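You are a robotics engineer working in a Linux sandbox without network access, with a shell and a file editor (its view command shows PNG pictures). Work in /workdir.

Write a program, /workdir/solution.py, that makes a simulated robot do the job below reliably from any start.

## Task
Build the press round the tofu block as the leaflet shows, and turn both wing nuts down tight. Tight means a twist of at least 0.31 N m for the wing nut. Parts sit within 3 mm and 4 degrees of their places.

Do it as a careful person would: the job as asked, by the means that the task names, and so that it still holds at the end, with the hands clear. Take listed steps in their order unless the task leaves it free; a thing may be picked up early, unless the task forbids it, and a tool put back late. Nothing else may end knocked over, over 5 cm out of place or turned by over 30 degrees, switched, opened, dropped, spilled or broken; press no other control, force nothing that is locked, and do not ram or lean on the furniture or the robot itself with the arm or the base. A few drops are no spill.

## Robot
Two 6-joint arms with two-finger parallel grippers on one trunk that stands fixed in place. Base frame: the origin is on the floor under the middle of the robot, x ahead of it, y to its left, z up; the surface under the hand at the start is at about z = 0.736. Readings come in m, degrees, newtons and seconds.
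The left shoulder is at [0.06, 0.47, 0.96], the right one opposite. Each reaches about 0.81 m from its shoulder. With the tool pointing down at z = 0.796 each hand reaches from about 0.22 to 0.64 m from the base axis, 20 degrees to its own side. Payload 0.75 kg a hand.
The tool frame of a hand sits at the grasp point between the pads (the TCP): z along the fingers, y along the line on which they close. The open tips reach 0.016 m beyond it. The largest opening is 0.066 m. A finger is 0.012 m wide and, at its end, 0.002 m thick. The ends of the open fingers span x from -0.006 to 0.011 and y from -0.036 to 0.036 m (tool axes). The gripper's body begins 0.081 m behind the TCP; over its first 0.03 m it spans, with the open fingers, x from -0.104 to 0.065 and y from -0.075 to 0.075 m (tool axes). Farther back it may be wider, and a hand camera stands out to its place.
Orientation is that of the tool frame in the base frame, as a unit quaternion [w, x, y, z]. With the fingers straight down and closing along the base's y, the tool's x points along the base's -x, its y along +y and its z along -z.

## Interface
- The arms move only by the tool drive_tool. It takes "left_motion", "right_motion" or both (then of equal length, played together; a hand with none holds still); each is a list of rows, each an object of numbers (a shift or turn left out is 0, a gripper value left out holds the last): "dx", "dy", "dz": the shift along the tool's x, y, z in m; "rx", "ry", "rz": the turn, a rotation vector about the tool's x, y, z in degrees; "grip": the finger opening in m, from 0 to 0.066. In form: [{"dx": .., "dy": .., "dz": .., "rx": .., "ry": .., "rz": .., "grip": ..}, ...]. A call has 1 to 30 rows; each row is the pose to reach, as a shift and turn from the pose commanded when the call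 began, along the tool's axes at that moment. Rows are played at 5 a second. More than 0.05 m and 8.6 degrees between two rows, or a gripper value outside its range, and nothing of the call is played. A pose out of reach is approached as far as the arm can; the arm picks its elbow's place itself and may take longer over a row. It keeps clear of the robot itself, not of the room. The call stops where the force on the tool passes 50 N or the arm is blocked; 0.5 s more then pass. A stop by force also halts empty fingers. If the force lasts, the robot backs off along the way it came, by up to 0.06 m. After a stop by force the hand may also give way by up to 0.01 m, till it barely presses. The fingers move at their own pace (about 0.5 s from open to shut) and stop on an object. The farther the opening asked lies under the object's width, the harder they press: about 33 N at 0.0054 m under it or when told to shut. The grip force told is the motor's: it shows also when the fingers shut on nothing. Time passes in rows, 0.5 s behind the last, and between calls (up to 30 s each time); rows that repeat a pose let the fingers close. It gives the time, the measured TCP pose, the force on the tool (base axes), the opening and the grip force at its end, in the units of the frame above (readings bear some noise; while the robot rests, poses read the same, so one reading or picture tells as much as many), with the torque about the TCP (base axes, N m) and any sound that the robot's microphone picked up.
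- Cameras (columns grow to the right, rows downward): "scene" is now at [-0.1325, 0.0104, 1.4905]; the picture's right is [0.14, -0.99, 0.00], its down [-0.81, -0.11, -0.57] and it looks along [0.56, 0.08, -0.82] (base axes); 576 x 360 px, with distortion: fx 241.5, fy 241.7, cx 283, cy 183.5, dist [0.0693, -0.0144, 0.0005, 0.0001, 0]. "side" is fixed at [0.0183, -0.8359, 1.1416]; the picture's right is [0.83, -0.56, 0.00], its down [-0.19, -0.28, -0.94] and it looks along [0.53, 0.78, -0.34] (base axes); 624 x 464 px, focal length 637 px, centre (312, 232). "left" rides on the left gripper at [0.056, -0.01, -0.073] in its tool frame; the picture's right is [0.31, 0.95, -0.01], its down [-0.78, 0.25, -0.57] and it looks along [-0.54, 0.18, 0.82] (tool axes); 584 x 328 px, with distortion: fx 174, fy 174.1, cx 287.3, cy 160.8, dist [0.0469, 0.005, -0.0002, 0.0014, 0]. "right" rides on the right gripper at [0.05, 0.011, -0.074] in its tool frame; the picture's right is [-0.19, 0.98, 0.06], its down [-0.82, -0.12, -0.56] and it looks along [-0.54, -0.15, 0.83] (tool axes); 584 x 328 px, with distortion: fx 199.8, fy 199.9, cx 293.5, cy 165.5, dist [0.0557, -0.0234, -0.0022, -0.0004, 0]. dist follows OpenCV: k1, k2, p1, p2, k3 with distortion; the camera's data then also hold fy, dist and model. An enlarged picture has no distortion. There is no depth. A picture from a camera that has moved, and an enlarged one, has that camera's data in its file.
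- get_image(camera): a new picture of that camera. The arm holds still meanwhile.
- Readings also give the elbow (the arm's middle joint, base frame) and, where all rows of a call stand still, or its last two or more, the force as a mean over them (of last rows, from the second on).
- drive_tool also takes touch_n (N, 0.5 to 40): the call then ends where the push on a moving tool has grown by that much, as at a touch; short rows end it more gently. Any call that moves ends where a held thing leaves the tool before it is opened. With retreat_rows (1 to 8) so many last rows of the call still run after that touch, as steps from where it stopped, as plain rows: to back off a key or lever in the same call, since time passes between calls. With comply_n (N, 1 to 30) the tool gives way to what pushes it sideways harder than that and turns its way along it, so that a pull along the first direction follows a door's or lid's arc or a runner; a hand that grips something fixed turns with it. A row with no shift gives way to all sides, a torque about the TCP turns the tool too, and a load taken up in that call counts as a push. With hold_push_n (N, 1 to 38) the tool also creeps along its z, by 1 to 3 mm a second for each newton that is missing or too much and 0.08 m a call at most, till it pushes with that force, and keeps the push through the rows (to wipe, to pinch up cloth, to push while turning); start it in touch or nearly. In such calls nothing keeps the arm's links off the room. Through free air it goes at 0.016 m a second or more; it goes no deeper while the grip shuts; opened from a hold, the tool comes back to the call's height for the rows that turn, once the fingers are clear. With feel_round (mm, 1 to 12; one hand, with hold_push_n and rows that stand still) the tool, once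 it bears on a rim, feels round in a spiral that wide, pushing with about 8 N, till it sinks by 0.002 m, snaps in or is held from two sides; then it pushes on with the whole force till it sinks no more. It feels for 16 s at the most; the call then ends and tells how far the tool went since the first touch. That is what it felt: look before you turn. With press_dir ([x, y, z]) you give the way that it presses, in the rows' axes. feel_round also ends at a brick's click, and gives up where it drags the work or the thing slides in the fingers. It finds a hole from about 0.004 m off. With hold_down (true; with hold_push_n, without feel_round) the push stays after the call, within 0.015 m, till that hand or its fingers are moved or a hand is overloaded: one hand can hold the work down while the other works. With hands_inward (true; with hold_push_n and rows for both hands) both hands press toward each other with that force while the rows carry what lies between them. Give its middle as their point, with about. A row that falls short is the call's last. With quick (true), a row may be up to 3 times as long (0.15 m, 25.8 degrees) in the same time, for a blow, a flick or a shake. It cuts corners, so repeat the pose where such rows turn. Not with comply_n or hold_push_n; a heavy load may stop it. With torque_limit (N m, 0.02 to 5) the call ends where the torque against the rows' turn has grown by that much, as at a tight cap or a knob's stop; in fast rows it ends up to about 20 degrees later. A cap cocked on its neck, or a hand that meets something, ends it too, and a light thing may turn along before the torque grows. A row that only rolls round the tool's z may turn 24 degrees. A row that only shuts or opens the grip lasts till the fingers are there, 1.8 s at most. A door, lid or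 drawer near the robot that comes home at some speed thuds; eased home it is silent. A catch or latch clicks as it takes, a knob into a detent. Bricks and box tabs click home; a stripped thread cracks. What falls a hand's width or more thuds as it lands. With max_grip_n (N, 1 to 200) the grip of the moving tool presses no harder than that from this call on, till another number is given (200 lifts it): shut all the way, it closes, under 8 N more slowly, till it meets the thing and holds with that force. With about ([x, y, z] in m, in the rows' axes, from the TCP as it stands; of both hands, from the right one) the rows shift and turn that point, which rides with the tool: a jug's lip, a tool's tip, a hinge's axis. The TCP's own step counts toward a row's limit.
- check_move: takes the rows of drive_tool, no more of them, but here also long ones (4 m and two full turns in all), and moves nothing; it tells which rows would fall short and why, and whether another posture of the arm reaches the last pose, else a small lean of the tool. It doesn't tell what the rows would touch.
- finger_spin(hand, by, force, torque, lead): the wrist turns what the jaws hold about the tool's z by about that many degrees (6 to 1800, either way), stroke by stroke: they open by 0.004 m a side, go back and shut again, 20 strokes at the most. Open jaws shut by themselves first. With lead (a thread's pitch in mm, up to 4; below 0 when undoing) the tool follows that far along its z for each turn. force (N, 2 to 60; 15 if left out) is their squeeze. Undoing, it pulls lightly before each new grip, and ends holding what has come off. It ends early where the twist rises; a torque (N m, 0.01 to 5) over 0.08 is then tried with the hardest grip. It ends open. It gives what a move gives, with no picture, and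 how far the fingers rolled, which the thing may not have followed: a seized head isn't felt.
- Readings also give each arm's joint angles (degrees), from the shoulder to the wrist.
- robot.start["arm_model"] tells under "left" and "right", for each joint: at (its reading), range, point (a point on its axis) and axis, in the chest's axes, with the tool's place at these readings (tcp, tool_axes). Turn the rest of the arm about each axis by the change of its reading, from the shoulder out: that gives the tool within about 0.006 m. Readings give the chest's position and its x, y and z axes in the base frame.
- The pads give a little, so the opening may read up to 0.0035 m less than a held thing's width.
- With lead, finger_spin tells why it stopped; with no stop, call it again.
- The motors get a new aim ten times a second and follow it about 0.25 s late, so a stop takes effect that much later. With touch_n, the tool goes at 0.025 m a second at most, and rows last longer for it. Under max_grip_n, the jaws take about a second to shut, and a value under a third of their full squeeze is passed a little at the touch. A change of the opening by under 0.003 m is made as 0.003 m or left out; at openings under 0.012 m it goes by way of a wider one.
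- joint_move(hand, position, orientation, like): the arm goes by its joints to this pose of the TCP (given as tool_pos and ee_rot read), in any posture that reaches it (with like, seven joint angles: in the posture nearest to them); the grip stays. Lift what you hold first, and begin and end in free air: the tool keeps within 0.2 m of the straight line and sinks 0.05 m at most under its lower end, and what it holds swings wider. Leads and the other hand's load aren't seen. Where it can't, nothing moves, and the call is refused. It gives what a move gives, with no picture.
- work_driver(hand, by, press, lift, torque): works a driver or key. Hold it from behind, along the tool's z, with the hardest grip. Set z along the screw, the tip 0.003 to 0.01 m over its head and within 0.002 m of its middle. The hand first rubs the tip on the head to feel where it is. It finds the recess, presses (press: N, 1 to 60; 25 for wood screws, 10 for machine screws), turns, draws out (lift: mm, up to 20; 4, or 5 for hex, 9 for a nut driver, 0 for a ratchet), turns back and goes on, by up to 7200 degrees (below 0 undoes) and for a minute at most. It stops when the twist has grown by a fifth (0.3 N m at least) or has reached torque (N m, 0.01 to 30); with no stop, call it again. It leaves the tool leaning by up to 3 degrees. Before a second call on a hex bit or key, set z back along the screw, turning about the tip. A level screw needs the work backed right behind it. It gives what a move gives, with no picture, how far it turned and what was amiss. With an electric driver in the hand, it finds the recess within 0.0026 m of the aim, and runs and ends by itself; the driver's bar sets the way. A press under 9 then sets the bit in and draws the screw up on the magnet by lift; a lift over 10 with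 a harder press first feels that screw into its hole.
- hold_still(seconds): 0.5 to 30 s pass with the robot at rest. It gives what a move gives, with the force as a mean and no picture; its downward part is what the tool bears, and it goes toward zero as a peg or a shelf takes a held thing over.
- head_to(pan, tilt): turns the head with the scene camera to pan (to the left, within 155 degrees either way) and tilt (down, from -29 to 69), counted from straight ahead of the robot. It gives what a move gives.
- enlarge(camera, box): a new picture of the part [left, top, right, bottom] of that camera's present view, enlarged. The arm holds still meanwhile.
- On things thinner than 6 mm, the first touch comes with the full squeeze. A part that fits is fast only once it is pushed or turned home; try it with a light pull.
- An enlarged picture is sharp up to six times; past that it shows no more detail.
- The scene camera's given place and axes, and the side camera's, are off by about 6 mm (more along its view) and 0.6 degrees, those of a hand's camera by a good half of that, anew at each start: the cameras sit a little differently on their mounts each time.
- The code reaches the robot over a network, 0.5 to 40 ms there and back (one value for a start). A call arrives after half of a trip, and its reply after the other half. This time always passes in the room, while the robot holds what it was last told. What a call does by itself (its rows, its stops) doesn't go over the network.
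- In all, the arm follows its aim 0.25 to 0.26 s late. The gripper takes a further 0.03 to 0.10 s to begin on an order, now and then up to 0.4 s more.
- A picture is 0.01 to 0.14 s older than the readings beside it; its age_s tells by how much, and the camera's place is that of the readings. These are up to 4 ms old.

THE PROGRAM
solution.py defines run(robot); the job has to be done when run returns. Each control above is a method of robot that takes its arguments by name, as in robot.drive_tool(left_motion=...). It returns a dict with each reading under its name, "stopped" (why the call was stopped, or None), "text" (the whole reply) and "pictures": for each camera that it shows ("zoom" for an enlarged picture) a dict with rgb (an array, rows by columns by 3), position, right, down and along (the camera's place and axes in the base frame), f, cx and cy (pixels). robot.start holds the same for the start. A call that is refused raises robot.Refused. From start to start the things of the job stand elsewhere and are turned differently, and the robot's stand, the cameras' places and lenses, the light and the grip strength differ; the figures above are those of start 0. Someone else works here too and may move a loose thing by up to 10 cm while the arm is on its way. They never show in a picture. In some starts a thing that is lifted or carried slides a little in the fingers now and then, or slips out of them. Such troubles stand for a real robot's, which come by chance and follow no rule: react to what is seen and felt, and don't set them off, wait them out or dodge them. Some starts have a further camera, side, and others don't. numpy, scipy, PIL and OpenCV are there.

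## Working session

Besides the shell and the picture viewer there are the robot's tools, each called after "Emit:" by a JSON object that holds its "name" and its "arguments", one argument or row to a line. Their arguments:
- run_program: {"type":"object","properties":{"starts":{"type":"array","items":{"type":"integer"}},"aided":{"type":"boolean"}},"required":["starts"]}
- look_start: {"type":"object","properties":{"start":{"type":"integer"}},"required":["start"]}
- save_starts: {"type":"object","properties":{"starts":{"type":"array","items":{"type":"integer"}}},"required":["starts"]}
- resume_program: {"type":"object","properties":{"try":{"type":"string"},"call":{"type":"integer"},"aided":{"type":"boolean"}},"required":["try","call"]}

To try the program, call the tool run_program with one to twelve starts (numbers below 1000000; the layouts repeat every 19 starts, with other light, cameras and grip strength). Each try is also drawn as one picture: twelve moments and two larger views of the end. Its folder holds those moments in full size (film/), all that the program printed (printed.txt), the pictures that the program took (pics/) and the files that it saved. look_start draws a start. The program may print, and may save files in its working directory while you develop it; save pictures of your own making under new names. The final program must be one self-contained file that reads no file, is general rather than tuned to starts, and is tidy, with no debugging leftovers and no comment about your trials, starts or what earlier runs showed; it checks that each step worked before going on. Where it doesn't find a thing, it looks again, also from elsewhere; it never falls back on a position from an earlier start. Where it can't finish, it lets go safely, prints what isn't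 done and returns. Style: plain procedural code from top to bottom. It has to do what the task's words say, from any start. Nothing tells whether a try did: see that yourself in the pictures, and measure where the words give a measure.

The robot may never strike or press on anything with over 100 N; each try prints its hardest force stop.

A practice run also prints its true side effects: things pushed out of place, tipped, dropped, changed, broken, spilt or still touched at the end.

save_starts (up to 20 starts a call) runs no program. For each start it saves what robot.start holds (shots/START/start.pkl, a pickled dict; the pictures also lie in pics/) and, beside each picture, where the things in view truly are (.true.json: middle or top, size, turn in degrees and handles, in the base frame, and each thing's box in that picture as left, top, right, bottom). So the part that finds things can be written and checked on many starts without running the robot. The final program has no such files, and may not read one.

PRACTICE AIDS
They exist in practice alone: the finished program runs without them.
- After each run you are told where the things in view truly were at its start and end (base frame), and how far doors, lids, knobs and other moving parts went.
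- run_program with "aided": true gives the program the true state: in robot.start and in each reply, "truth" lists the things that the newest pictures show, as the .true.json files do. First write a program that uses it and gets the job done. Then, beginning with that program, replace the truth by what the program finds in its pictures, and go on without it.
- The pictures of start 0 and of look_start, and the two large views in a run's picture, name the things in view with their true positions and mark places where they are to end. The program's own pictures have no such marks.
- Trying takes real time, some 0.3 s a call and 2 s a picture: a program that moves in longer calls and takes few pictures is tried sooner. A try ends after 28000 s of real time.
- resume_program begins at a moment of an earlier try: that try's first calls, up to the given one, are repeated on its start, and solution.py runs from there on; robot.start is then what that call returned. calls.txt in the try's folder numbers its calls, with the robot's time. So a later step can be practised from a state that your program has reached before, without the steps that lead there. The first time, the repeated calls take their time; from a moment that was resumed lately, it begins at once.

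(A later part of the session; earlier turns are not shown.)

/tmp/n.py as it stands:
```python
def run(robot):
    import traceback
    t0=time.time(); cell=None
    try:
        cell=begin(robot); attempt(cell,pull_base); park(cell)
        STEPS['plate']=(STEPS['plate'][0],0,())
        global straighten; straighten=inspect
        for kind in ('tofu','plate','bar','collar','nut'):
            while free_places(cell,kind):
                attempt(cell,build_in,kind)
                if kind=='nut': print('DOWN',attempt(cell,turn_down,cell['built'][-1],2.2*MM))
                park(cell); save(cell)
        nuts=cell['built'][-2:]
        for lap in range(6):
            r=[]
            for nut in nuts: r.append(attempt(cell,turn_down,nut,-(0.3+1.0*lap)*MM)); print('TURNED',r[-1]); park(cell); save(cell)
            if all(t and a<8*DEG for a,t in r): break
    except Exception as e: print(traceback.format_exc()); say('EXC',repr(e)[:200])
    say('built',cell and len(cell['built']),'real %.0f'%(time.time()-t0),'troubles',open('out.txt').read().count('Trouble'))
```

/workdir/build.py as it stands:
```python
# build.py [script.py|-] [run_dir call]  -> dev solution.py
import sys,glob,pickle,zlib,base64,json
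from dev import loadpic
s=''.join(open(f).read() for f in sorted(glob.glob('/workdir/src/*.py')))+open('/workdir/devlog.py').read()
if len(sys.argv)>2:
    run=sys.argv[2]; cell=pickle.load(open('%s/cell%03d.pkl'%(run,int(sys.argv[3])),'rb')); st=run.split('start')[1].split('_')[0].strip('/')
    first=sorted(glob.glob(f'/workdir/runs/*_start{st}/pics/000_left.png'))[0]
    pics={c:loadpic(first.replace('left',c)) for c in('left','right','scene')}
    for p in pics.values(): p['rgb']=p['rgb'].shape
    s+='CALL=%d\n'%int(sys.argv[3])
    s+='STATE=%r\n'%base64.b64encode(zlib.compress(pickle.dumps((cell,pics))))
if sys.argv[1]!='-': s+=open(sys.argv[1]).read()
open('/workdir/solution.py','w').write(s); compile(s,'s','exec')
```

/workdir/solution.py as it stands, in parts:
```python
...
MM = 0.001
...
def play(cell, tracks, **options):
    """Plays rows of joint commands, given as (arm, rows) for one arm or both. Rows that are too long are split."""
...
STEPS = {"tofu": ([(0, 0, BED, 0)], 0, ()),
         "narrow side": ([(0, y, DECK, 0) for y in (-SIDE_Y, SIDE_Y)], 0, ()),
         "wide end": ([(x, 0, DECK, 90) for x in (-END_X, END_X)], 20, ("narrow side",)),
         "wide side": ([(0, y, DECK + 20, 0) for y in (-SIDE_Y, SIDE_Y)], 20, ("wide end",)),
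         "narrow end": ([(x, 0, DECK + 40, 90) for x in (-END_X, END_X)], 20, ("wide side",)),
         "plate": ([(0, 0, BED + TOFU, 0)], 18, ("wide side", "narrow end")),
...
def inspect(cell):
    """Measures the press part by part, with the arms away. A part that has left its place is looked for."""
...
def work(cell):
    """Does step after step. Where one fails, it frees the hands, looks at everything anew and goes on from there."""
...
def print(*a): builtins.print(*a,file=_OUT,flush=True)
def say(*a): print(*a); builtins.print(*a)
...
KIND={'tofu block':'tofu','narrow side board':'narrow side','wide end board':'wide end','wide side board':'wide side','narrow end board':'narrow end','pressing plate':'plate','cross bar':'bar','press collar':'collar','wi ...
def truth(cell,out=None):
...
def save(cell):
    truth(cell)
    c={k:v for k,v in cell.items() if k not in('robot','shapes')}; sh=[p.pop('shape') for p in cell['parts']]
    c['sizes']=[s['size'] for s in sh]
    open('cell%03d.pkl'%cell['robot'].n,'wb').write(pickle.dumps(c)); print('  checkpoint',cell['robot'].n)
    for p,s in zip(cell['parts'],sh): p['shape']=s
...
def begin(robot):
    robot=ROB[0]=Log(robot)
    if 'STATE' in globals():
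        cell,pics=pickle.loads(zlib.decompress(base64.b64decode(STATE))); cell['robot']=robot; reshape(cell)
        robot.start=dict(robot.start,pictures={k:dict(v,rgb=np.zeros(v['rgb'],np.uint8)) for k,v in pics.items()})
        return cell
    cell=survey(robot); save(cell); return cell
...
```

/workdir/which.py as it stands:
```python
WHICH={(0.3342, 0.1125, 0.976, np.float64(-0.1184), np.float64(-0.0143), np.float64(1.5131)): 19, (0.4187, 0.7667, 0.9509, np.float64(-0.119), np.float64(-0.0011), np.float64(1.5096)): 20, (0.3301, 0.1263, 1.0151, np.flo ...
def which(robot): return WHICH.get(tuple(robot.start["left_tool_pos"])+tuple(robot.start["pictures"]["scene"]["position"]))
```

```bash
cd /workdir; cat which.py > /tmp/n.py; cat >> /tmp/n.py <<'E'
T0=time.time(); _next_step=next_step
def next_step(cell):
    if time.time()-T0>2400: raise RuntimeError("dev time")
    return _next_step(cell)
_set_grip=set_grip; LAD=[1]
def set_grip(cell,arm,opening,force=200):
    if force==FORCE:
        arm['grip']=0.0
        for f in ([f for f in (4,5,6,7,7.9,9,10,12,15) if f<FORCE] if LAD[0] else [])+[FORCE]:
            r=[]
            for _ in range(5):
                play(cell,[(arm,[arm['command']]*4)],max_grip_n=f); r.append((arm['opening']/MM,cell['robot'].last[arm['side']+'_gripper_force']))
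            print('  LADDER',f,*['%.1f'%a for a,b in r],'F %.1f'%np.mean([b for a,b in r]))
        LAD[0]=0
    else: _set_grip(cell,arm,opening,force)
def grip_force(part): return FORCE if part['kind']=='tofu' else 200
def run(robot):
    import traceback
    global FORCE, straighten
    FORCE={19:6,20:7,21:7.9,22:9,23:10,24:12,25:7.9,26:7,27:19}[which(robot)]
    for k in ('narrow side','wide end','wide side','narrow end'): del STEPS[k]
    STEPS['plate']=(STEPS['plate'][0],0,()); straighten=inspect
    for k in ('narrow side board','wide end board','wide side board','narrow end board'): del KIND[k]
    cell=None
    try: cell=begin(robot); work(cell); inspect(cell); save(cell); truth(cell,say)
    except Exception as e: print(traceback.format_exc()); say('EXC',repr(e)[:200])
    say('F',FORCE,'built',cell and len(cell['built']),'next',cell and _next_step(cell) and _next_step(cell)[0].__name__,'real %.0f'%(time.time()-T0),'troubles',open('out.txt').read().count('Trouble'))
E
python build.py /tmp/n.py && python lint.py solution.py; cat sim.py | head -40
```

```text
UNDEFINED STATE in begin
UNDEFINED FORCE in set_grip
UNDEFINED FORCE in grip_force
UNDEFINED FORCE in run
shadows forget_error {'which'}
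shadows subset {'which'}
shadows best_grip {'which'}
unused local run {'straighten'}
shadows run {'straighten'}
from t2 import *
import time,sys
globals().update(loadsrc())
np.set_printoptions(suppress=True, linewidth=200, precision=2)
def fake(s):
    st=pickle.load(open(f'shots/{s}/start.pkl','rb')); T=json.load(open(f'shots/{s}/pics/000_scene.true.json'))['things']
    for c in('left','right','side'):
        f=f'shots/{s}/pics/000_{c}.true.json'
        if os.path.exists(f): T+=[t for t in json.load(open(f))['things'] if t['centre'] not in [u['centre'] for u in T]]
    SC=np.mean([t['size'][0]/n for t in T for k,n in(('press base',.244),('wide side board',.170),('wide end board',.106),('pressing plate',.119)) if t['name']==k]); z=T[0]['foot_top_z'][0]
    cell=dict(arms=[new_arm(st,h) for h in SIDES],built=[],parts=[dict(kind=NAME[t['name']],pose=level_pose([t['centre'][0],t['centre'][1],TABLE+(0.004 if 'tofu' in t['name'] else 0)],t['yaw']*DEG)) for t in T])
    for a in cell['arms']: a['error'][2]=TABLE-z
    resize(cell,SC*MM); cell['base']=cell['parts'][0]
    cell['front']=np.array([.225,0,TABLE]); cell['fixtures']=[dict(shape=box_shape((-200,-700,0),c),pose=shift(Z*TABLE)) for c in ((230,700,15),(181,700,140))]
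    t=cell['parts'][1]['pose']; t=t@turn(Z*np.pi*(t[1,0]<0))
    cell['parts'].append(dict(kind='dish',shape=finished(dish_shape(),1.02*MM),pose=t@shift(np.r_[{2:(-6,-2),4:(0,12),5:(3,12),8:(-10,0),1:(4,4),3:(1,1),0:(-10,-3)}.get(s,(8,-8)),-4]*MM)))
    return cell
def gd(g):
    P=g['pose']; z=P[:3,2]; return 'at %s tilt %.0f lean %.0f w%.0f o%.0f'%((carry_points(P,[.0027,0,.016])/MM).round(),np.arctan2(z[0],-z[2])/DEG,np.arcsin(z[1])/DEG,g['width']/MM,g['opening']/MM)
U6=np.r_[[MM]*3,[DEG]*3]
```

```bash
cd /workdir; cat src/e_kinematics.py | sed -n 1,100p
```

```text
# ---------------------------------------------------------------- the arms' kinematics
# Joints, in radians and with the same sense on both sides: waist, shoulder, elbow, forearm roll, wrist, hand roll.

UPPER_ARM, UPPER_ARM_LEAN, FOREARM, HAND = 0.30585, 11.22 * DEG, 0.3, 0.2
JOINT_AXES = np.array([Z, Y, Y, Z, Y, Z])
LOWEST = np.array([-150, -60, 26, -100, 14, -168]) * DEG
HIGHEST = np.array([150, 69, 150, 100, 120, 168]) * DEG
TABLE = 0.736
MIDDLE = np.array([0.45, 0, TABLE])


def solve_joints(arm, poses):
    """The joints that give these tool poses. Out of reach, the elbow comes out below its limit."""
    axes = poses[..., :3, :3]
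    wrist = poses[..., :3, 3] - HAND * axes[..., 2] - arm["shoulder"]
    span = np.linalg.norm(wrist, axis=-1)
    waist = np.arctan2(wrist[..., 1], wrist[..., 0])
    bend = np.arccos(np.clip((span ** 2 - UPPER_ARM ** 2 - FOREARM ** 2) / (2 * UPPER_ARM * FOREARM), -1, 1))
    upper = np.arccos(wrist[..., 2] / span) - np.arctan2(FOREARM * np.sin(bend), UPPER_ARM + FOREARM * np.cos(bend))
    forearm = Rotation.from_euler("ZY", np.stack([waist, upper + bend], -1)).as_matrix()
    rest = np.swapaxes(forearm, -1, -2) @ axes
    return np.stack([waist, upper - UPPER_ARM_LEAN, bend + UPPER_ARM_LEAN, np.arctan2(rest[..., 1, 2], rest[..., 0, 2]),
                     np.arccos(np.clip(rest[..., 2, 2], -1, 1)), np.arctan2(rest[..., 2, 1], -rest[..., 2, 0])], -1)


def arm_frames(arm, joints):
    """The frame behind each joint, and last the tool's."""
    elbow = UPPER_ARM * (np.sin(UPPER_ARM_LEAN) * X + np.cos(UPPER_ARM_LEAN) * Z)
    frames = [shift(arm["shoulder"])]
    for link, axis, angle in zip((0, 0, elbow, FOREARM * Z, 0, 0), JOINT_AXES, joints):
        frames.append(frames[-1] @ shift(link) @ turn(axis * angle))
    return np.array(frames[1:] + [frames[-1] @ shift(HAND * Z)])


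def within_limits(joints):
    return ((joints > LOWEST) & (joints < HIGHEST)).all(-1)


# ---------------------------------------------------------------- where a hand truly is
# An arm's error is a shift and turn of the whole arm, a stretch of the room, a shift of the tool, the joints' offsets,
# a wobble of two wrist joints, and a remainder that holds only near the present pose. A Kalman filter follows it.

WHOLE, STRETCH, TOOL, OFFSETS, WOBBLE, LOCAL = slice(6), 6, slice(7, 10), slice(10, 16), slice(16, 20), slice(20, 26)
ERROR_SPREAD = np.r_[[10 * MM] * 3, [0.6 * DEG] * 3, 0.015, [0.8 * MM] * 3, np.r_[0.7, 0.4, 0.3, 2.2, 2.4, 1.8] * DEG,
                     [0.15 * DEG] * 4, [0.35 * MM] * 3, [0.07 * DEG] * 3]


def joint_offsets(error, joints):
    offsets = error[OFFSETS] + 0 * joints
    offsets[..., 3:5] += error[WOBBLE][:2] * np.sin(joints[..., 3:5]) + error[WOBBLE][2:] * np.cos(joints[..., 3:5])
    return offsets


def stretched(poses, factor):
    poses = np.array(poses)
    poses[..., :3, 3] = MIDDLE + (poses[..., :3, 3] - MIDDLE) * factor
    return poses


def true_pose(arm, joints, change=0):
    """Where the tool is when the joints read so."""
    error = arm["error"] + change
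    pose = stretched(arm_frames(arm, joints + joint_offsets(error, joints))[-1], 1 + error[STRETCH])
    return twist(error[WHOLE], MIDDLE) @ pose @ shift(error[TOOL]) @ twist(error[LOCAL], 0 * Z)


def hand_pose(arm):
    return true_pose(arm, arm["joints"])


def joints_for(arm, poses):
    """What the joints must read for the tool to be truly at these poses."""
    error = arm["error"]
    poses = inverse(twist(error[WHOLE], MIDDLE)) @ poses @ inverse(shift(error[TOOL]) @ twist(error[LOCAL], 0 * Z))
    joints = solve_joints(arm, stretched(poses, 1 / (1 + error[STRETCH])))
    return joints - joint_offsets(error, joints - error[OFFSETS])


def error_effects(arm, joints):
    pose = true_pose(arm, joints)
    return np.array([difference(pose, true_pose(arm, joints, 1e-5 * way)) for way in np.eye(len(ERROR_SPREAD))]).T / 1e-5


def learn_error(arm, joints, pose, doubt):
    """Takes in that the tool was seen at this pose, with that doubt left, while the joints read so."""
    effects = error_effects(arm, joints)
    expected = effects @ arm["doubt"] @ effects.T
    gain = np.linalg.solve(expected, effects @ arm["doubt"]).T
    for _ in range(2):
        arm["error"] = arm["error"] + gain @ difference(true_pose(arm, joints), pose)
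    arm["doubt"] = arm["doubt"] - gain @ (expected - doubt) @ gain.T


def forget_error(arm, which, factor=1.0):
    arm["error"][which] = 0
    arm["doubt"][which, :] = arm["doubt"][:, which] = 0
    own = np.arange(len(ERROR_SPREAD))[which]
    arm["doubt"][own, own] = (factor * ERROR_SPREAD[which]) ** 2
```

```bash
cd /workdir; sed -n 1,233p src/b_shapes.py
```

```text
# ---------------------------------------------------------------- shapes
# A shape is drawn in mm, with x along its length and its origin under its middle. It has lines (edges that can be
# seen) and solids (convex pieces that hide things and can be bumped into). A body is a shape with a pose.

PLAIN, WOOD, WHITE, GREEN, BLUE, BLACK, ANY = range(7)
DECK, BED, ROD_X, ROD_TOP = 22, 26, 103, 138
SIDE_Y, END_X, BOARD, NOTCH_WIDTH, NOTCH_DEPTH = 35, 67, 12, 13.5, 10.3
TOFU, PLATE, BAR, COLLAR, HUB = 40, 34, 18, 10, 10
WING_SPAN, DISH_FLOOR, TIP = 42, 4, 16


def new_shape():
    return dict(lines=[], solids=[])


def add_line(shape, a, b, face1, face2, radius, paint, trust=1.0):
    """A straight edge between two faces, rounded with that radius."""
    a, b, face1, face2 = (np.array(v, float) for v in (a, b, face1, face2))
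    size = length(b - a)
    along = (b - a) / size
    gap = min(radius + 0.7, size / 2)
    steps = np.linspace(gap, size - gap, max(1, int(size - 2 * gap)))
    core = a + steps[:, None] * along - radius * (face1 + face2) / max(1 + face1 @ face2, 0.2)
    shape["lines"].append((core, along, face1, face2, radius, paint, trust))


def add_solid(shape, corners, paint, radius=0.0):
    corners = np.array(corners, float)
    planes = np.unique(np.round(ConvexHull(corners).equations, 5), axis=0)
    shape["solids"].append(dict(corners=corners, planes=planes, paint=paint, skin=0.2 + 0.35 * radius))


def box_corners(low, high):
    return [(x, y, z) for x in (low[0], high[0]) for y in (low[1], high[1]) for z in (low[2], high[2])]


def add_outline(shape, outline, width, radius, paint, trust=1.0):
    """The edges of an anticlockwise outline in x and z that is drawn out along y."""
    corners = np.array([(x, 0, z) for x, z in outline], float)
    ways = unit(np.roll(corners, -1, 0) - corners)
    faces = np.cross(Y, ways)
    for i, a in enumerate(corners):
        b = corners[(i + 1) % len(corners)]
        for side in (Y, -Y):
            add_line(shape, a + side * width / 2, b + side * width / 2, faces[i], side, radius, paint, trust)
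        if faces[i - 1] @ ways[i] < 0:
            add_line(shape, a - Y * width / 2, a + Y * width / 2, faces[i - 1], faces[i], radius, paint, trust)


def add_block(shape, long, wide, foot, top, radius, paint, trust=1.0):
    half = long / 2
    add_outline(shape, [(-half, foot), (half, foot), (half, top), (-half, top)], wide, radius, paint, trust)
    add_solid(shape, box_corners((-half, -wide / 2, foot), (half, wide / 2, top)), paint, radius)


def ring_ways(count):
    angles = np.arange(count) * 2 * np.pi / count
    return np.stack([np.cos(angles), np.sin(angles), 0 * angles], 1)


def add_circle(shape, middle, size, face, sense, radius, paint, trust=1.0):
    """A round edge on a face: the rim of a disc (sense 1) or of a hole (sense -1)."""
    ways = ring_ways(int(8 * size))
    core = np.array(middle) + ways * size - radius * (face + sense * ways)
    for part in np.array_split(np.arange(len(ways)), 6):
        shape["lines"].append((core[part], np.cross(Z, ways[part]), face, sense * ways[part], radius, paint, trust))


def add_round(shape, x, size, foot, top, paint, trust=1.0):
    """An upright cylinder with its two flanks."""
    steps = np.linspace(foot + 1.5, top - 1.5, int(top - foot - 2))
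    for along in (Z, -Z):
        shape["lines"].append((X * x + steps[:, None] * Z, along, 0 * Z, 0 * Z, size, paint, trust))
    add_solid(shape, [X * x + way * size + Z * z for way in ring_ways(12) for z in (foot, top)], paint, 1.0)


def distinct_ways(ways):
    return np.unique(np.round(ways * np.sign(ways @ [1, 0.31, 0.17])[:, None], 4), axis=0)


def finished(shape, size):
    """The shape in metres (size is that of one drawn mm), with its lines as arrays of samples."""
    lines = shape["lines"]
    result = dict(solids=[], edges=np.eye(3), size=size)
    for solid in shape["solids"]:
        corners = solid["corners"] * size
        result["solids"].append(dict(corners=corners, planes=solid["planes"] * [1, 1, 1, size], paint=solid["paint"],
                                     skin=solid["skin"] * size, middle=corners.mean(0),
                                     span=np.linalg.norm(corners - corners.mean(0), axis=1).max()))
    result["corners"] = np.concatenate([solid["corners"] for solid in result["solids"]])
    result["firsts"] = np.cumsum([0] + [len(solid["corners"]) for solid in result["solids"]])[:-1]
    result["faces"] = distinct_ways(np.concatenate([solid["planes"][:, :3] for solid in result["solids"]]))
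    result["span"] = np.linalg.norm(result["corners"], axis=1).max()
    result["top"] = result["corners"][:, 2].max()
    if lines:
        for column, name in enumerate(("core", "along", "face1", "face2")):
            result[name] = np.concatenate([np.broadcast_to(line[column], line[0].shape) for line in lines])
        for column, name in enumerate(("radius", "paint", "trust"), 4):
            result[name] = np.concatenate([np.full(len(line[0]), line[column]) for line in lines])
        result["line"] = np.concatenate([np.full(len(line[0]), i) for i, line in enumerate(lines)])
        result["step"] = np.concatenate([np.arange(len(line[0])) - len(line[0]) // 2 for line in lines])
        result["core"] = result["core"] * size
        result["radius"] = result["radius"] * size
    return result


def box_shape(low, high):
    shape = new_shape()
    add_solid(shape, box_corners(low, high), ANY)
    return finished(shape, MM)


def board_shape(notch_at, high, below, above):
    shape = new_shape()
    half, t = notch_at + 1.5 * BOARD, BOARD / 2
    inner, outer = notch_at - NOTCH_WIDTH / 2, notch_at + NOTCH_WIDTH / 2
    rims = []
    for notched in (below, above):
        notch = [(-outer, 0), (-outer, NOTCH_DEPTH), (-inner, NOTCH_DEPTH), (-inner, 0)] if notched else []
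        rims.append([(-half, 0)] + notch + [(-x, z) for x, z in notch[::-1]] + [(half, 0)])
    add_outline(shape, rims[0] + [(-x, high - z) for x, z in rims[1]], BOARD, 0.7, WOOD)
    add_solid(shape, box_corners((-half, -t, NOTCH_DEPTH * below), (half, t, high - NOTCH_DEPTH * above)), WOOD)
    for low, top in ((-half, -outer), (-inner, inner), (outer, half)):
        add_solid(shape, box_corners((low, -t, 0), (top, t, high)), WOOD, 0.7)
    return shape


def dish_shape():
    shape = new_shape()
    add_solid(shape, box_corners((-69, -37, 0), (69, 37, DISH_FLOOR)), BLUE)
    for out, along, far, half in ((X, Y, 72.5, 31), (-X, Y, 72.5, 31), (Y, X, 40.5, 63), (-Y, X, 40.5, 63)):
        a, b = out * far + along * half, out * far - along * half
        add_line(shape, a + 8 * Z, b + 8 * Z, out, Z, 1.0, BLUE)
        add_line(shape, a - 2 * out, b - 2 * out, out, -Z, 1.0, BLUE, 0.5)
        add_line(shape, a + 8 * Z - 3 * out, b + 8 * Z - 3 * out, -out, Z, 0.5, BLUE, 0.5)
        add_solid(shape, box_corners(b - 3 * out - 5 * along, a + 5 * along + 8 * Z), BLUE)
    return shape


def tofu_shape(wide):
    shape = new_shape()
    add_block(shape, 114, wide, 0, TOFU, 2.5, WHITE)
    return shape


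def part_shapes(size):
    shapes = {kind: new_shape() for kind in ("base", "plate", "bar", "collar", "nut", "tofu guard", "bar guard")}
    shapes["tofu"] = tofu_shape(50)
    shapes["narrow side"] = board_shape(END_X, 20, False, True)
    shapes["wide end"] = board_shape(SIDE_Y, 40, True, True)
    shapes["wide side"] = board_shape(END_X, 40, True, True)
    shapes["narrow end"] = board_shape(SIDE_Y, 20, True, False)
    add_block(shapes["base"], 244, 136, 4, DECK, 2.0, WOOD)
    add_block(shapes["base"], 120, 57, DECK, BED, 0.3, WOOD, 0.5)
    add_block(shapes["plate"], 119, 55, 0, 12, 1.5, WOOD)
    add_block(shapes["plate"], 72, 24, 12, PLATE, 1.5, WOOD)
    add_block(shapes["bar"], 244, 28, 0, BAR, 0.8, WOOD)
    add_solid(shapes["tofu guard"], box_corners((-57, -24, 0), (57, 24, TOFU + 2)), ANY)
    add_solid(shapes["bar guard"], box_corners((-122, -14, -BED - TOFU - PLATE), (122, 14, 0)), ANY)
    for side in (-1, 1):
        x = side * ROD_X
        add_round(shapes["base"], x, 3.8, DECK + 6, ROD_TOP, ANY)
        add_circle(shapes["base"], (x, 0, ROD_TOP), 3.8, Z, 1, 1.0, ANY, 0.5)
        add_solid(shapes["base"], [X * x + way * 7.5 + Z * z for way in ring_ways(6) for z in (DECK, DECK + 6)], ANY)
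        add_circle(shapes["bar"], (x, 0, BAR), 4.8, Z, -1, 0.0, WOOD, 0.5)
        wing = [(7.6, 1.4), (11.5, 1.4), (20.9, 10.6), (20.9, 19.6), (13, 19.8), (7.6, 11)]
        wing = [(side * along, z) for along, z in wing][::side]
        add_outline(shapes["nut"], wing, 3.7, 0.3, WOOD)
        add_solid(shapes["nut"], [(along, y, z) for along, z in wing for y in (-1.85, 1.85)], WOOD)
    for kind, paint, radius, hole, high in (("collar", GREEN, 10.8, 4.7, COLLAR), ("nut", WOOD, 8.25, 4.2, HUB)):
        add_round(shapes[kind], 0, radius, 0, high, paint)
        add_circle(shapes[kind], Z * high, radius, Z, 1, 0.7, paint)
        add_circle(shapes[kind], Z * 0, radius, -Z, 1, 0.7, paint)
        add_circle(shapes[kind], Z * high, hole, Z, -1, 0.0, paint, 0.4)
    return {kind: finished(shape, size) for kind, shape in shapes.items()}


def gripper_shape(opening, lens):
    """The gripper in its tool frame; lens is the place of its camera. Only the fingers' ends have lines."""
    shape = new_shape()
    sections = ((-2.3, 7.7, 0, 1.6, TIP), (-14.4, 14.2, 3.4, 16.6, -17), (-28, 28, 5, 27, -40), (-27, 27, 6, 27, -50),
                (-20, 20, 6, 27, -72))
    for side in (-1, 1):
        levels = np.array([[(x, side * (opening / MM / 2 + y), z) for x, y in ((x0, y0), (x1, y0), (x1, y1), (x0, y1))]
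                           for x0, x1, y0, y1, z in sections])
        tip, upper = levels[:2]
        faces = unit(np.cross(np.roll(tip, -1, 0) - tip, upper - tip))
        faces *= np.sign(((tip - levels[:2].mean((0, 1))) * faces).sum(1))[:, None]
        for i in range(4):
            add_line(shape, tip[i], upper[i], faces[i - 1], faces[i], 0.1, BLACK)
            add_line(shape, tip[i - 1], tip[i], faces[i - 1], Z, 0.1, BLACK)
        add_solid(shape, np.concatenate(levels[:2]), BLACK)
        add_solid(shape, np.concatenate(levels[1:]), BLACK)
    rail = box_corners((-20, -75, -101), (20, 75, -74))
    flange = box_corners((-21, -75, -101), (21, 75, -96)) + box_corners((-37, -20, -101), (37, 20, -96))
    motor = box_corners((-42, -16, -190), (20, 16, -101))
    bracket = [(x, y, z) for y in (-22, 22)
               for x, z in ((-42, -135), (-42, -116), (-104, -92), (-118, -116), (-76, -140))]
    camera = box_corners(lens / MM - (10, 15, 24), lens / MM + (20, 15, 6))
    for corners in (rail, flange, motor, bracket, camera):
        add_solid(shape, corners, BLACK)
    shape = finished(shape, MM)
    shape["edges"] = distinct_ways(np.r_[shape["along"], [Z]])
    return shape


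def gaps(shape, poses, bodies, far=0.03):
    """For each pose of the shape, how far it is at least from the nearest of the bodies (far at the most)."""
    result = np.full(len(poses), far)
    for body in bodies:
        other = body["shape"]
        local = inverse(body["pose"]) @ np.asarray(poses)
        axes = local[:, :3, :3].swapaxes(1, 2)
        corners = shape["corners"] @ axes + local[:, None, :3, 3]
        apart = np.maximum(corners.min(1) - other["corners"].max(0), other["corners"].min(0) - corners.max(1))
        near = np.flatnonzero(apart.max(1) < far)
        if len(near):
            crossed = np.cross((shape["edges"] @ axes[near])[:, :, None], other["edges"]).reshape(len(near), -1, 3)
            ways = np.concatenate([unit(crossed + 1e-6), shape["faces"] @ axes[near],
                                   np.tile(other["faces"], (len(near), 1, 1))], 1).swapaxes(1, 2)
            own, theirs = (np.float32(points @ ways) for points in (corners[near], other["corners"]))
            low, high = (end.reduceat(own, shape["firsts"], 1)[:, :, None] for end in (np.minimum, np.maximum))
            under, over = (end.reduceat(theirs, other["firsts"], 1)[:, None] for end in (np.minimum, np.maximum))
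            result[near] = np.minimum(result[near], np.maximum(low - over, under - high).max(3).min((1, 2)))
    return result


def lowest(shape, poses):
    poses = np.asarray(poses)
    return (poses[..., 2, :3] @ shape["corners"].T).min(-1) + poses[..., 2, 3]
```

Emit:
{"name": "run_program", "arguments": {
  "starts": [19,20,21,22,23,24,25,26,27],
  "aided": true
}}

```text
start 19: the program ran to its end; ended at 795 s after 469 calls; force stops 0; side effects: none; picture: runs/026_start19/film.png
truly, at the start (base frame, m): press base middle [0.459, -0.061, 0.808], turned -88.0 degrees; tofu block middle [0.627, -0.06, 0.761], turned 99.0 degrees; narrow side board middle [0.411, 0.181, 0.747], turned -97.0 degrees; narrow side board middle [0.48, 0.213, 0.747], turned -110.0 degrees; wide end board middle [0.433, -0.247, 0.757], turned 7.0 degrees; wide end board middle [0.39, -0.29, 0.757], turned -25.0 degrees; wide side board middle [0.57, 0.168, 0.757], turned -94.0 degrees; wide side board middle [0.616, 0.169, 0.757], turned -90.0 degrees; narrow end board middle [0.426, -0.342, 0.747], turned 5.0 degrees; narrow end board middle [0.474, -0.399, 0.747], turned -6.0 degrees; pressing plate middle [0.624, -0.236, 0.754], turned -63.0 degrees; cross bar middle [0.69, 0.232, 0.746], turned -107.0 degrees; press collar middle [0.517, 0.362, 0.742], turned -59.0 degrees; press collar middle [0.544, 0.313, 0.742], turned -84.0 degrees; wing nut middle [0.487, -0.465, 0.747], turned -88.0 degrees; wing nut middle [0.627, -0.422, 0.747], turned -55.0 degrees
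truly, at the end (base frame, m): press base middle [0.352, -0.041, 0.808], turned -91.0 degrees; tofu block middle [0.352, -0.041, 0.784], turned 89.0 degrees; narrow side board middle [0.411, 0.181, 0.747], turned -97.0 degrees; narrow side board middle [0.48, 0.213, 0.747], turned -110.0 degrees; wide end board middle [0.433, -0.247, 0.757], turned 7.0 degrees; wide end board middle [0.39, -0.29, 0.757], turned -25.0 degrees; wide side board middle [0.57, 0.168, 0.757], turned -94.0 degrees; wide side board middle [0.616, 0.169, 0.757], turned -90.0 degrees; narrow end board middle [0.426, -0.342, 0.747], turned 5.0 degrees; narrow end board middle [0.474, -0.399, 0.747], turned -6.0 degrees; pressing plate middle [0.352, -0.04, 0.822], turned -90.0 degrees; cross bar middle [0.352, -0.042, 0.849], turned -91.0 degrees; press collar middle [0.354, 0.065, 0.863], turned 29.0 degrees; press collar middle [0.351, -0.148, 0.863], turned -61.0 degrees; wing nut middle [0.351, -0.147, 0.884], turned 150.0 degrees; wing nut middle [0.354, 0.065, 0.884], turned 44.0 degrees
EXC error("OpenCV(4.12.0) /io/opencv/modules/calib3d/src/calibration_base.cpp:131: error: (-2:Unspecified error) in function 'void cv::Rodrigues(cv::InputArray, cv::OutputArray, cv::OutputArray)'\n> Input
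F 6 built 7 next return_dish real 847 troubles 1

start 20: the program ran to its end; ended at 488 s after 263 calls; force stops 0; side effects: none; picture: runs/026_start20/film.png
truly, at the start (base frame, m): press base middle [0.482, -0.063, 0.823], turned -101.0 degrees; tofu block middle [0.67, -0.082, 0.774], turned 102.0 degrees; narrow side board middle [0.451, 0.187, 0.759], turned -87.0 degrees; narrow side board middle [0.527, 0.252, 0.759], turned -100.0 degrees; wide end board middle [0.526, -0.24, 0.77], turned 2.0 degrees; wide end board middle [0.466, -0.296, 0.77], turned -13.0 degrees; wide side board middle [0.583, 0.189, 0.77], turned -97.0 degrees; wide side board middle [0.638, 0.149, 0.77], turned -90.0 degrees; narrow end board middle [0.516, -0.34, 0.759], turned 10.0 degrees; narrow end board middle [0.614, -0.387, 0.759], turned -6.0 degrees; pressing plate middle [0.646, -0.292, 0.766], turned -105.0 degrees; cross bar middle [0.721, 0.155, 0.758], turned -95.0 degrees; press collar middle [0.642, 0.281, 0.753], turned -95.0 degrees; press collar middle [0.728, 0.327, 0.753], turned -49.0 degrees; wing nut middle [0.702, -0.362, 0.759], turned -64.0 degrees; wing nut middle [0.614, -0.439, 0.759], turned -96.0 degrees
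truly, at the end (base frame, m): press base middle [0.346, -0.038, 0.823], turned -91.0 degrees; tofu block middle [0.345, -0.039, 0.798], turned 89.0 degrees; narrow side board middle [0.451, 0.187, 0.759], turned -87.0 degrees; narrow side board middle [0.527, 0.252, 0.759], turned -100.0 degrees; wide end board middle [0.526, -0.24, 0.77], turned 2.0 degrees; wide end board middle [0.466, -0.296, 0.77], turned -13.0 degrees; wide side board middle [0.583, 0.189, 0.77], turned -97.0 degrees; wide side board middle [0.638, 0.149, 0.77], turned -90.0 degrees; narrow end board middle [0.516, -0.34, 0.759], turned 10.0 degrees; narrow end board middle [0.614, -0.387, 0.759], turned -6.0 degrees; pressing plate middle [0.347, -0.038, 0.838], turned -91.0 degrees; cross bar middle [0.697, 0.158, 0.763], turned -95.0 degrees; press collar middle [0.642, 0.281, 0.753], turned -95.0 degrees; press collar middle [0.728, 0.327, 0.753], turned -49.0 degrees; wing nut middle [0.702, -0.362, 0.759], turned -64.0 degrees; wing nut middle [0.614, -0.439, 0.759], turned -96.0 degrees
   TRUE yaw -91.0 t 1.4 p 1.0
F 7 built 2 next build_in real 549 troubles 7

start 21: the program ran to its end; ended at 823 s after 481 calls; force stops 0; side effects: none; picture: runs/026_start21/film.png
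truly, at the start (base frame, m): press base middle [0.456, -0.023, 0.799], turned -90.0 degrees; tofu block middle [0.61, -0.089, 0.756], turned 83.0 degrees; narrow side board middle [0.397, 0.241, 0.743], turned -80.0 degrees; narrow side board middle [0.499, 0.255, 0.743], turned -100.0 degrees; wide end board middle [0.379, -0.238, 0.752], turned -19.0 degrees; wide end board middle [0.491, -0.262, 0.752], turned 12.0 degrees; wide side board middle [0.57, 0.228, 0.752], turned -77.0 degrees; wide side board middle [0.633, 0.193, 0.752], turned -93.0 degrees; narrow end board middle [0.497, -0.348, 0.743], turned -9.0 degrees; narrow end board middle [0.37, -0.39, 0.743], turned 21.0 degrees; pressing plate middle [0.618, -0.271, 0.749], turned -92.0 degrees; cross bar middle [0.667, 0.14, 0.742], turned -96.0 degrees; press collar middle [0.486, 0.398, 0.738], turned -73.0 degrees; press collar middle [0.675, 0.36, 0.738], turned -86.0 degrees; wing nut middle [0.47, -0.447, 0.743], turned -65.0 degrees; wing nut middle [0.753, -0.348, 0.743], turned -31.0 degrees
truly, at the end (base frame, m): press base middle [0.349, -0.033, 0.799], turned -93.0 degrees; tofu block middle [0.349, -0.033, 0.777], turned 87.0 degrees; narrow side board middle [0.397, 0.241, 0.743], turned -80.0 degrees; narrow side board middle [0.499, 0.255, 0.743], turned -100.0 degrees; wide end board middle [0.379, -0.238, 0.752], turned -19.0 degrees; wide end board middle [0.491, -0.262, 0.752], turned 12.0 degrees; wide side board middle [0.57, 0.228, 0.752], turned -77.0 degrees; wide side board middle [0.6, 0.193, 0.752], turned -76.0 degrees; narrow end board middle [0.497, -0.348, 0.743], turned -9.0 degrees; narrow end board middle [0.37, -0.39, 0.743], turned 21.0 degrees; pressing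 plate middle [0.349, -0.032, 0.813], turned -93.0 degrees; cross bar middle [0.349, -0.032, 0.838], turned -94.0 degrees; press collar middle [0.355, 0.066, 0.851], turned -153.0 degrees; press collar middle [0.344, -0.132, 0.851], turned -138.0 degrees; wing nut middle [0.344, -0.132, 0.871], turned 151.0 degrees; wing nut middle [0.355, 0.066, 0.871], turned -131.0 degrees
EXC error("OpenCV(4.12.0) /io/opencv/modules/calib3d/src/calibration_base.cpp:131: error: (-2:Unspecified error) in function 'void cv::Rodrigues(cv::InputArray, cv::OutputArray, cv::OutputArray)'\n> Input
F 7.9 built 7 next return_dish real 854 troubles 0

start 22: the program ran to its end; ended at 849 s after 496 calls; force stops 0; side effects: none; picture: runs/026_start22/film.png
truly, at the start (base frame, m): press base middle [0.497, 0.027, 0.818], turned -94.0 degrees; tofu block middle [0.661, 0.044, 0.772], turned -98.0 degrees; narrow side board middle [0.38, 0.29, 0.758], turned -133.0 degrees; narrow side board middle [0.496, 0.26, 0.758], turned -65.0 degrees; wide end board middle [0.472, -0.18, 0.768], turned 16.0 degrees; wide end board middle [0.542, -0.22, 0.768], turned 3.0 degrees; wide side board middle [0.551, 0.288, 0.768], turned -78.0 degrees; wide side board middle [0.599, 0.251, 0.768], turned -86.0 degrees; narrow end board middle [0.521, -0.27, 0.758], turned 18.0 degrees; narrow end board middle [0.445, -0.324, 0.758], turned -7.0 degrees; pressing plate middle [0.708, -0.196, 0.765], turned -101.0 degrees; cross bar middle [0.687, 0.328, 0.757], turned -98.0 degrees; press collar middle [0.531, 0.491, 0.753], turned -78.0 degrees; press collar middle [0.447, 0.453, 0.753], turned -108.0 degrees; wing nut middle [0.562, -0.353, 0.758], turned -30.0 degrees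; wing nut middle [0.69, -0.345, 0.758], turned -39.0 degrees
truly, at the end (base frame, m): press base middle [0.352, -0.035, 0.818], turned -92.0 degrees; tofu block middle [0.352, -0.034, 0.795], turned -92.0 degrees; narrow side board middle [0.38, 0.29, 0.758], turned -133.0 degrees; narrow side board middle [0.496, 0.26, 0.758], turned -65.0 degrees; wide end board middle [0.472, -0.18, 0.768], turned 16.0 degrees; wide end board middle [0.542, -0.22, 0.768], turned 3.0 degrees; wide side board middle [0.551, 0.288, 0.768], turned -78.0 degrees; wide side board middle [0.599, 0.251, 0.768], turned -86.0 degrees; narrow end board middle [0.521, -0.27, 0.758], turned 18.0 degrees; narrow end board middle [0.445, -0.324, 0.758], turned -7.0 degrees; pressing plate middle [0.353, -0.035, 0.833], turned -92.0 degrees; cross bar middle [0.353, -0.036, 0.859], turned -91.0 degrees; press collar middle [0.356, 0.07, 0.874], turned -105.0 degrees; press collar middle [0.349, -0.14, 0.874], turned 72.0 degrees; wing nut middle [0.349, -0.141, 0.897], turned -28.0 degrees; wing nut middle [0.356, 0.071, 0.897], turned -129.0 degrees
EXC error("OpenCV(4.12.0) /io/opencv/modules/calib3d/src/calibration_base.cpp:131: error: (-2:Unspecified error) in function 'void cv::Rodrigues(cv::InputArray, cv::OutputArray, cv::OutputArray)'\n> Input
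F 9 built 7 next return_dish real 897 troubles 0

start 23: the program ran to its end; ended at 906 s after 497 calls; force stops 0; side effects: none; picture: runs/026_start23/film.png
truly, at the start (base frame, m): press base middle [0.491, -0.061, 0.813], turned -93.0 degrees; tofu block middle [0.642, -0.031, 0.765], turned 88.0 degrees; narrow side board middle [0.466, 0.24, 0.751], turned -112.0 degrees; narrow side board middle [0.513, 0.211, 0.751], turned -95.0 degrees; wide end board middle [0.564, -0.236, 0.761], turned 4.0 degrees; wide end board middle [0.568, -0.28, 0.761], turned 6.0 degrees; wide side board middle [0.568, 0.262, 0.761], turned -84.0 degrees; wide side board middle [0.631, 0.193, 0.761], turned -78.0 degrees; narrow end board middle [0.552, -0.323, 0.751], turned -2.0 degrees; narrow end board middle [0.489, -0.382, 0.751], turned -48.0 degrees; pressing plate middle [0.738, -0.262, 0.758], turned -89.0 degrees; cross bar middle [0.687, 0.246, 0.75], turned -89.0 degrees; press collar middle [0.643, 0.396, 0.745], turned -65.0 degrees; press collar middle [0.485, 0.42, 0.745], turned -80.0 degrees; wing nut middle [0.57, -0.41, 0.751], turned -38.0 degrees; wing nut middle [0.671, -0.285, 0.751], turned -39.0 degrees
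truly, at the end (base frame, m): press base middle [0.351, -0.032, 0.813], turned -89.0 degrees; tofu block middle [0.351, -0.033, 0.789], turned 91.0 degrees; narrow side board middle [0.466, 0.24, 0.751], turned -112.0 degrees; narrow side board middle [0.513, 0.211, 0.751], turned -95.0 degrees; wide end board middle [0.564, -0.236, 0.761], turned 4.0 degrees; wide end board middle [0.56, -0.287, 0.761], turned 3.0 degrees; wide side board middle [0.568, 0.262, 0.761], turned -84.0 degrees; wide side board middle [0.631, 0.193, 0.761], turned -78.0 degrees; narrow end board middle [0.552, -0.323, 0.751], turned -2.0 degrees; narrow end board middle [0.489, -0.382, 0.751], turned -48.0 degrees; pressing plate middle [0.351, -0.032, 0.828], turned -89.0 degrees; cross bar middle [0.352, -0.032, 0.855], turned -89.0 degrees; press collar middle [0.556, -0.182, 0.755], turned 16.0 degrees; press collar middle [0.35, 0.076, 0.87], turned -93.0 degrees; wing nut middle [0.57, -0.41, 0.751], turned -38.0 degrees; wing nut middle [0.671, -0.285, 0.751], turned -39.0 degrees
   TRUE yaw -89.0 t 1.2 p 0.5 b 1.2 c 1.2
F 10 built 4 next build_in real 880 troubles 7

start 24: the program ran to its end; ended at 898 s after 532 calls; force stops 0; side effects: none; picture: runs/026_start24/film.png
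truly, at the start (base frame, m): press base middle [0.457, -0.027, 0.807], turned -102.0 degrees; tofu block middle [0.629, -0.054, 0.761], turned 79.0 degrees; narrow side board middle [0.449, 0.251, 0.748], turned -90.0 degrees; narrow side board middle [0.5, 0.235, 0.748], turned -97.0 degrees; wide end board middle [0.418, -0.238, 0.758], turned 8.0 degrees; wide end board middle [0.562, -0.21, 0.758], turned 35.0 degrees; wide side board middle [0.564, 0.235, 0.758], turned -93.0 degrees; wide side board middle [0.617, 0.264, 0.758], turned -96.0 degrees; narrow end board middle [0.62, -0.274, 0.748], turned 52.0 degrees; narrow end board middle [0.435, -0.309, 0.748], turned -41.0 degrees; pressing plate middle [0.719, -0.206, 0.755], turned -66.0 degrees; cross bar middle [0.676, 0.197, 0.747], turned -92.0 degrees; press collar middle [0.629, 0.376, 0.742], turned -103.0 degrees; press collar middle [0.526, 0.378, 0.742], turned -56.0 degrees; wing nut middle [0.55, -0.43, 0.748], turned -32.0 degrees; wing nut middle [0.763, -0.367, 0.748], turned -60.0 degrees
truly, at the end (base frame, m): press base middle [0.352, -0.038, 0.807], turned -91.0 degrees; tofu block middle [0.352, -0.037, 0.784], turned 89.0 degrees; narrow side board middle [0.449, 0.251, 0.748], turned -90.0 degrees; narrow side board middle [0.5, 0.235, 0.748], turned -97.0 degrees; wide end board middle [0.418, -0.238, 0.758], turned 8.0 degrees; wide end board middle [0.562, -0.21, 0.758], turned 35.0 degrees; wide side board middle [0.564, 0.235, 0.758], turned -93.0 degrees; wide side board middle [0.617, 0.264, 0.758], turned -96.0 degrees; narrow end board middle [0.62, -0.274, 0.748], turned 52.0 degrees; narrow end board middle [0.435, -0.309, 0.748], turned -41.0 degrees; pressing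 plate middle [0.351, -0.039, 0.821], turned 89.0 degrees; cross bar middle [0.352, -0.038, 0.848], turned 89.0 degrees; press collar middle [0.35, -0.141, 0.862], turned -107.0 degrees; press collar middle [0.355, 0.067, 0.862], turned -64.0 degrees; wing nut middle [0.35, -0.142, 0.884], turned -24.0 degrees; wing nut middle [0.354, 0.067, 0.884], turned 49.0 degrees
EXC error("OpenCV(4.12.0) /io/opencv/modules/calib3d/src/calibration_base.cpp:131: error: (-2:Unspecified error) in function 'void cv::Rodrigues(cv::InputArray, cv::OutputArray, cv::OutputArray)'\n> Input
F 12 built 7 next return_dish real 911 troubles 0

start 25: the program ran to its end; ended at 858 s after 521 calls; force stops 0; side effects: none; picture: runs/026_start25/film.png
truly, at the start (base frame, m): press base middle [0.492, -0.068, 0.813], turned -80.0 degrees; tofu block middle [0.644, -0.077, 0.768], turned 92.0 degrees; narrow side board middle [0.442, 0.191, 0.754], turned -94.0 degrees; narrow side board middle [0.483, 0.218, 0.754], turned -99.0 degrees; wide end board middle [0.514, -0.218, 0.764], turned 3.0 degrees; wide end board middle [0.474, -0.263, 0.764], turned -23.0 degrees; wide side board middle [0.57, 0.241, 0.764], turned -98.0 degrees; wide side board middle [0.63, 0.201, 0.764], turned -87.0 degrees; narrow end board middle [0.511, -0.34, 0.754], turned -13.0 degrees; narrow end board middle [0.5, -0.404, 0.754], turned -3.0 degrees; pressing plate middle [0.638, -0.274, 0.761], turned -71.0 degrees; cross bar middle [0.699, 0.21, 0.753], turned -80.0 degrees; press collar middle [0.499, 0.366, 0.749], turned -82.0 degrees; press collar middle [0.57, 0.376, 0.749], turned -82.0 degrees; wing nut middle [0.647, -0.468, 0.754], turned -97.0 degrees; wing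 nut middle [0.575, -0.435, 0.754], turned -98.0 degrees
truly, at the end (base frame, m): press base middle [0.349, -0.028, 0.813], turned -90.0 degrees; tofu block middle [0.349, -0.028, 0.79], turned 90.0 degrees; narrow side board middle [0.442, 0.191, 0.754], turned -94.0 degrees; narrow side board middle [0.483, 0.218, 0.754], turned -99.0 degrees; wide end board middle [0.514, -0.218, 0.764], turned 3.0 degrees; wide end board middle [0.474, -0.263, 0.764], turned -23.0 degrees; wide side board middle [0.57, 0.241, 0.764], turned -98.0 degrees; wide side board middle [0.63, 0.201, 0.764], turned -87.0 degrees; narrow end board middle [0.511, -0.34, 0.754], turned -13.0 degrees; narrow end board middle [0.5, -0.404, 0.754], turned -3.0 degrees; pressing plate middle [0.349, -0.028, 0.827], turned -90.0 degrees; cross bar middle [0.349, -0.027, 0.853], turned -90.0 degrees; press collar middle [0.349, 0.074, 0.867], turned 29.0 degrees; press collar middle [0.349, -0.13, 0.867], turned -62.0 degrees; wing nut middle [0.349, 0.074, 0.889], turned -131.0 degrees; wing nut middle [0.35, -0.131, 0.889], turned 155.0 degrees
EXC error("OpenCV(4.12.0) /io/opencv/modules/calib3d/src/calibration_base.cpp:131: error: (-2:Unspecified error) in function 'void cv::Rodrigues(cv::InputArray, cv::OutputArray, cv::OutputArray)'\n> Input
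F 7.9 built 7 next return_dish real 905 troubles 2

start 26: the program ran to its end; ended at 431 s after 241 calls; force stops 0; side effects: none; picture: runs/026_start26/film.png
truly, at the start (base frame, m): press base middle [0.473, -0.073, 0.821], turned -100.0 degrees; tofu block middle [0.612, -0.112, 0.774], turned 95.0 degrees; narrow side board middle [0.437, 0.186, 0.76], turned -99.0 degrees; narrow side board middle [0.495, 0.2, 0.76], turned -97.0 degrees; wide end board middle [0.421, -0.241, 0.77], turned 6.0 degrees; wide end board middle [0.402, -0.306, 0.77], turned 1.0 degrees; wide side board middle [0.592, 0.159, 0.77], turned -87.0 degrees; wide side board middle [0.641, 0.218, 0.77], turned -103.0 degrees; narrow end board middle [0.526, -0.349, 0.76], turned -6.0 degrees; narrow end board middle [0.473, -0.385, 0.76], turned -18.0 degrees; pressing plate middle [0.634, -0.302, 0.767], turned -76.0 degrees; cross bar middle [0.701, 0.199, 0.759], turned -99.0 degrees; press collar middle [0.472, 0.353, 0.755], turned -101.0 degrees; press collar middle [0.57, 0.356, 0.755], turned -139.0 degrees; wing nut middle [0.587, -0.478, 0.76], turned -12.0 degrees; wing nut middle [0.644, -0.466, 0.76], turned -103.0 degrees
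truly, at the end (base frame, m): press base middle [0.352, -0.038, 0.821], turned -91.0 degrees; tofu block middle [0.351, -0.038, 0.797], turned 89.0 degrees; narrow side board middle [0.437, 0.186, 0.76], turned -99.0 degrees; narrow side board middle [0.495, 0.2, 0.76], turned -97.0 degrees; wide end board middle [0.421, -0.241, 0.77], turned 6.0 degrees; wide end board middle [0.402, -0.306, 0.77], turned 1.0 degrees; wide side board middle [0.592, 0.159, 0.77], turned -87.0 degrees; wide side board middle [0.628, 0.219, 0.77], turned -96.0 degrees; narrow end board middle [0.526, -0.349, 0.76], turned -6.0 degrees; narrow end board middle [0.473, -0.385, 0.76], turned -18.0 degrees; pressing plate middle [0.351, -0.039, 0.835], turned -91.0 degrees; cross bar middle [0.649, 0.207, 0.759], turned -96.0 degrees; press collar middle [0.472, 0.353, 0.755], turned -101.0 degrees; press collar middle [0.57, 0.356, 0.755], turned -139.0 degrees; wing nut middle [0.587, -0.478, 0.76], turned -12.0 degrees; wing nut middle [0.644, -0.466, 0.76], turned -103.0 degrees
   TRUE yaw -91.0 t 1.0 p 1.6
F 7 built 2 next build_in real 500 troubles 6

start 27: the program ran to its end; ended at 333 s after 184 calls; force stops 0; side effects: tp tofu broken; picture: runs/026_start27/film.png
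truly, at the start (base frame, m): press base middle [0.545, -0.009, 0.8], turned -105.0 degrees; tofu block middle [0.671, -0.09, 0.755], turned -92.0 degrees; narrow side board middle [0.426, 0.132, 0.741], turned -86.0 degrees; narrow side board middle [0.527, 0.234, 0.741], turned -97.0 degrees; wide end board middle [0.505, -0.188, 0.751], turned 21.0 degrees; wide end board middle [0.496, -0.27, 0.751], turned 41.0 degrees; wide side board middle [0.581, 0.231, 0.751], turned -101.0 degrees; wide side board middle [0.636, 0.224, 0.751], turned -90.0 degrees; narrow end board middle [0.509, -0.355, 0.741], turned -15.0 degrees; narrow end board middle [0.551, -0.439, 0.741], turned -6.0 degrees; pressing plate middle [0.676, -0.277, 0.748], turned -48.0 degrees; cross bar middle [0.702, 0.211, 0.74], turned -84.0 degrees; press collar middle [0.571, 0.357, 0.736], turned -44.0 degrees; press collar middle [0.524, 0.392, 0.736], turned -72.0 degrees; wing nut middle [0.727, -0.431, 0.741], turned -76.0 degrees; wing nut middle [0.655, -0.441, 0.741], turned -82.0 degrees
truly, at the end (base frame, m): press base middle [0.351, -0.032, 0.8], turned -92.0 degrees; tofu block middle [0.496, 0.074, 0.755], turned -105.0 degrees; narrow side board middle [0.42, 0.224, 0.741], turned -85.0 degrees; narrow side board middle [0.527, 0.234, 0.741], turned -97.0 degrees; wide end board middle [0.505, -0.188, 0.751], turned 21.0 degrees; wide end board middle [0.496, -0.27, 0.751], turned 41.0 degrees; wide side board middle [0.581, 0.231, 0.751], turned -101.0 degrees; wide side board middle [0.636, 0.224, 0.751], turned -90.0 degrees; narrow end board middle [0.509, -0.355, 0.741], turned -15.0 degrees; narrow end board middle [0.551, -0.439, 0.741], turned -6.0 degrees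; pressing plate middle [0.676, -0.277, 0.748], turned -48.0 degrees; cross bar middle [0.702, 0.211, 0.74], turned -84.0 degrees; press collar middle [0.571, 0.357, 0.736], turned -44.0 degrees; press collar middle [0.524, 0.392, 0.736], turned -72.0 degrees; wing nut middle [0.727, -0.431, 0.741], turned -76.0 degrees; wing nut middle [0.655, -0.441, 0.741], turned -82.0 degrees
   TRUE yaw -92.0
F 19 built 0 next build_in real 420 troubles 6
```

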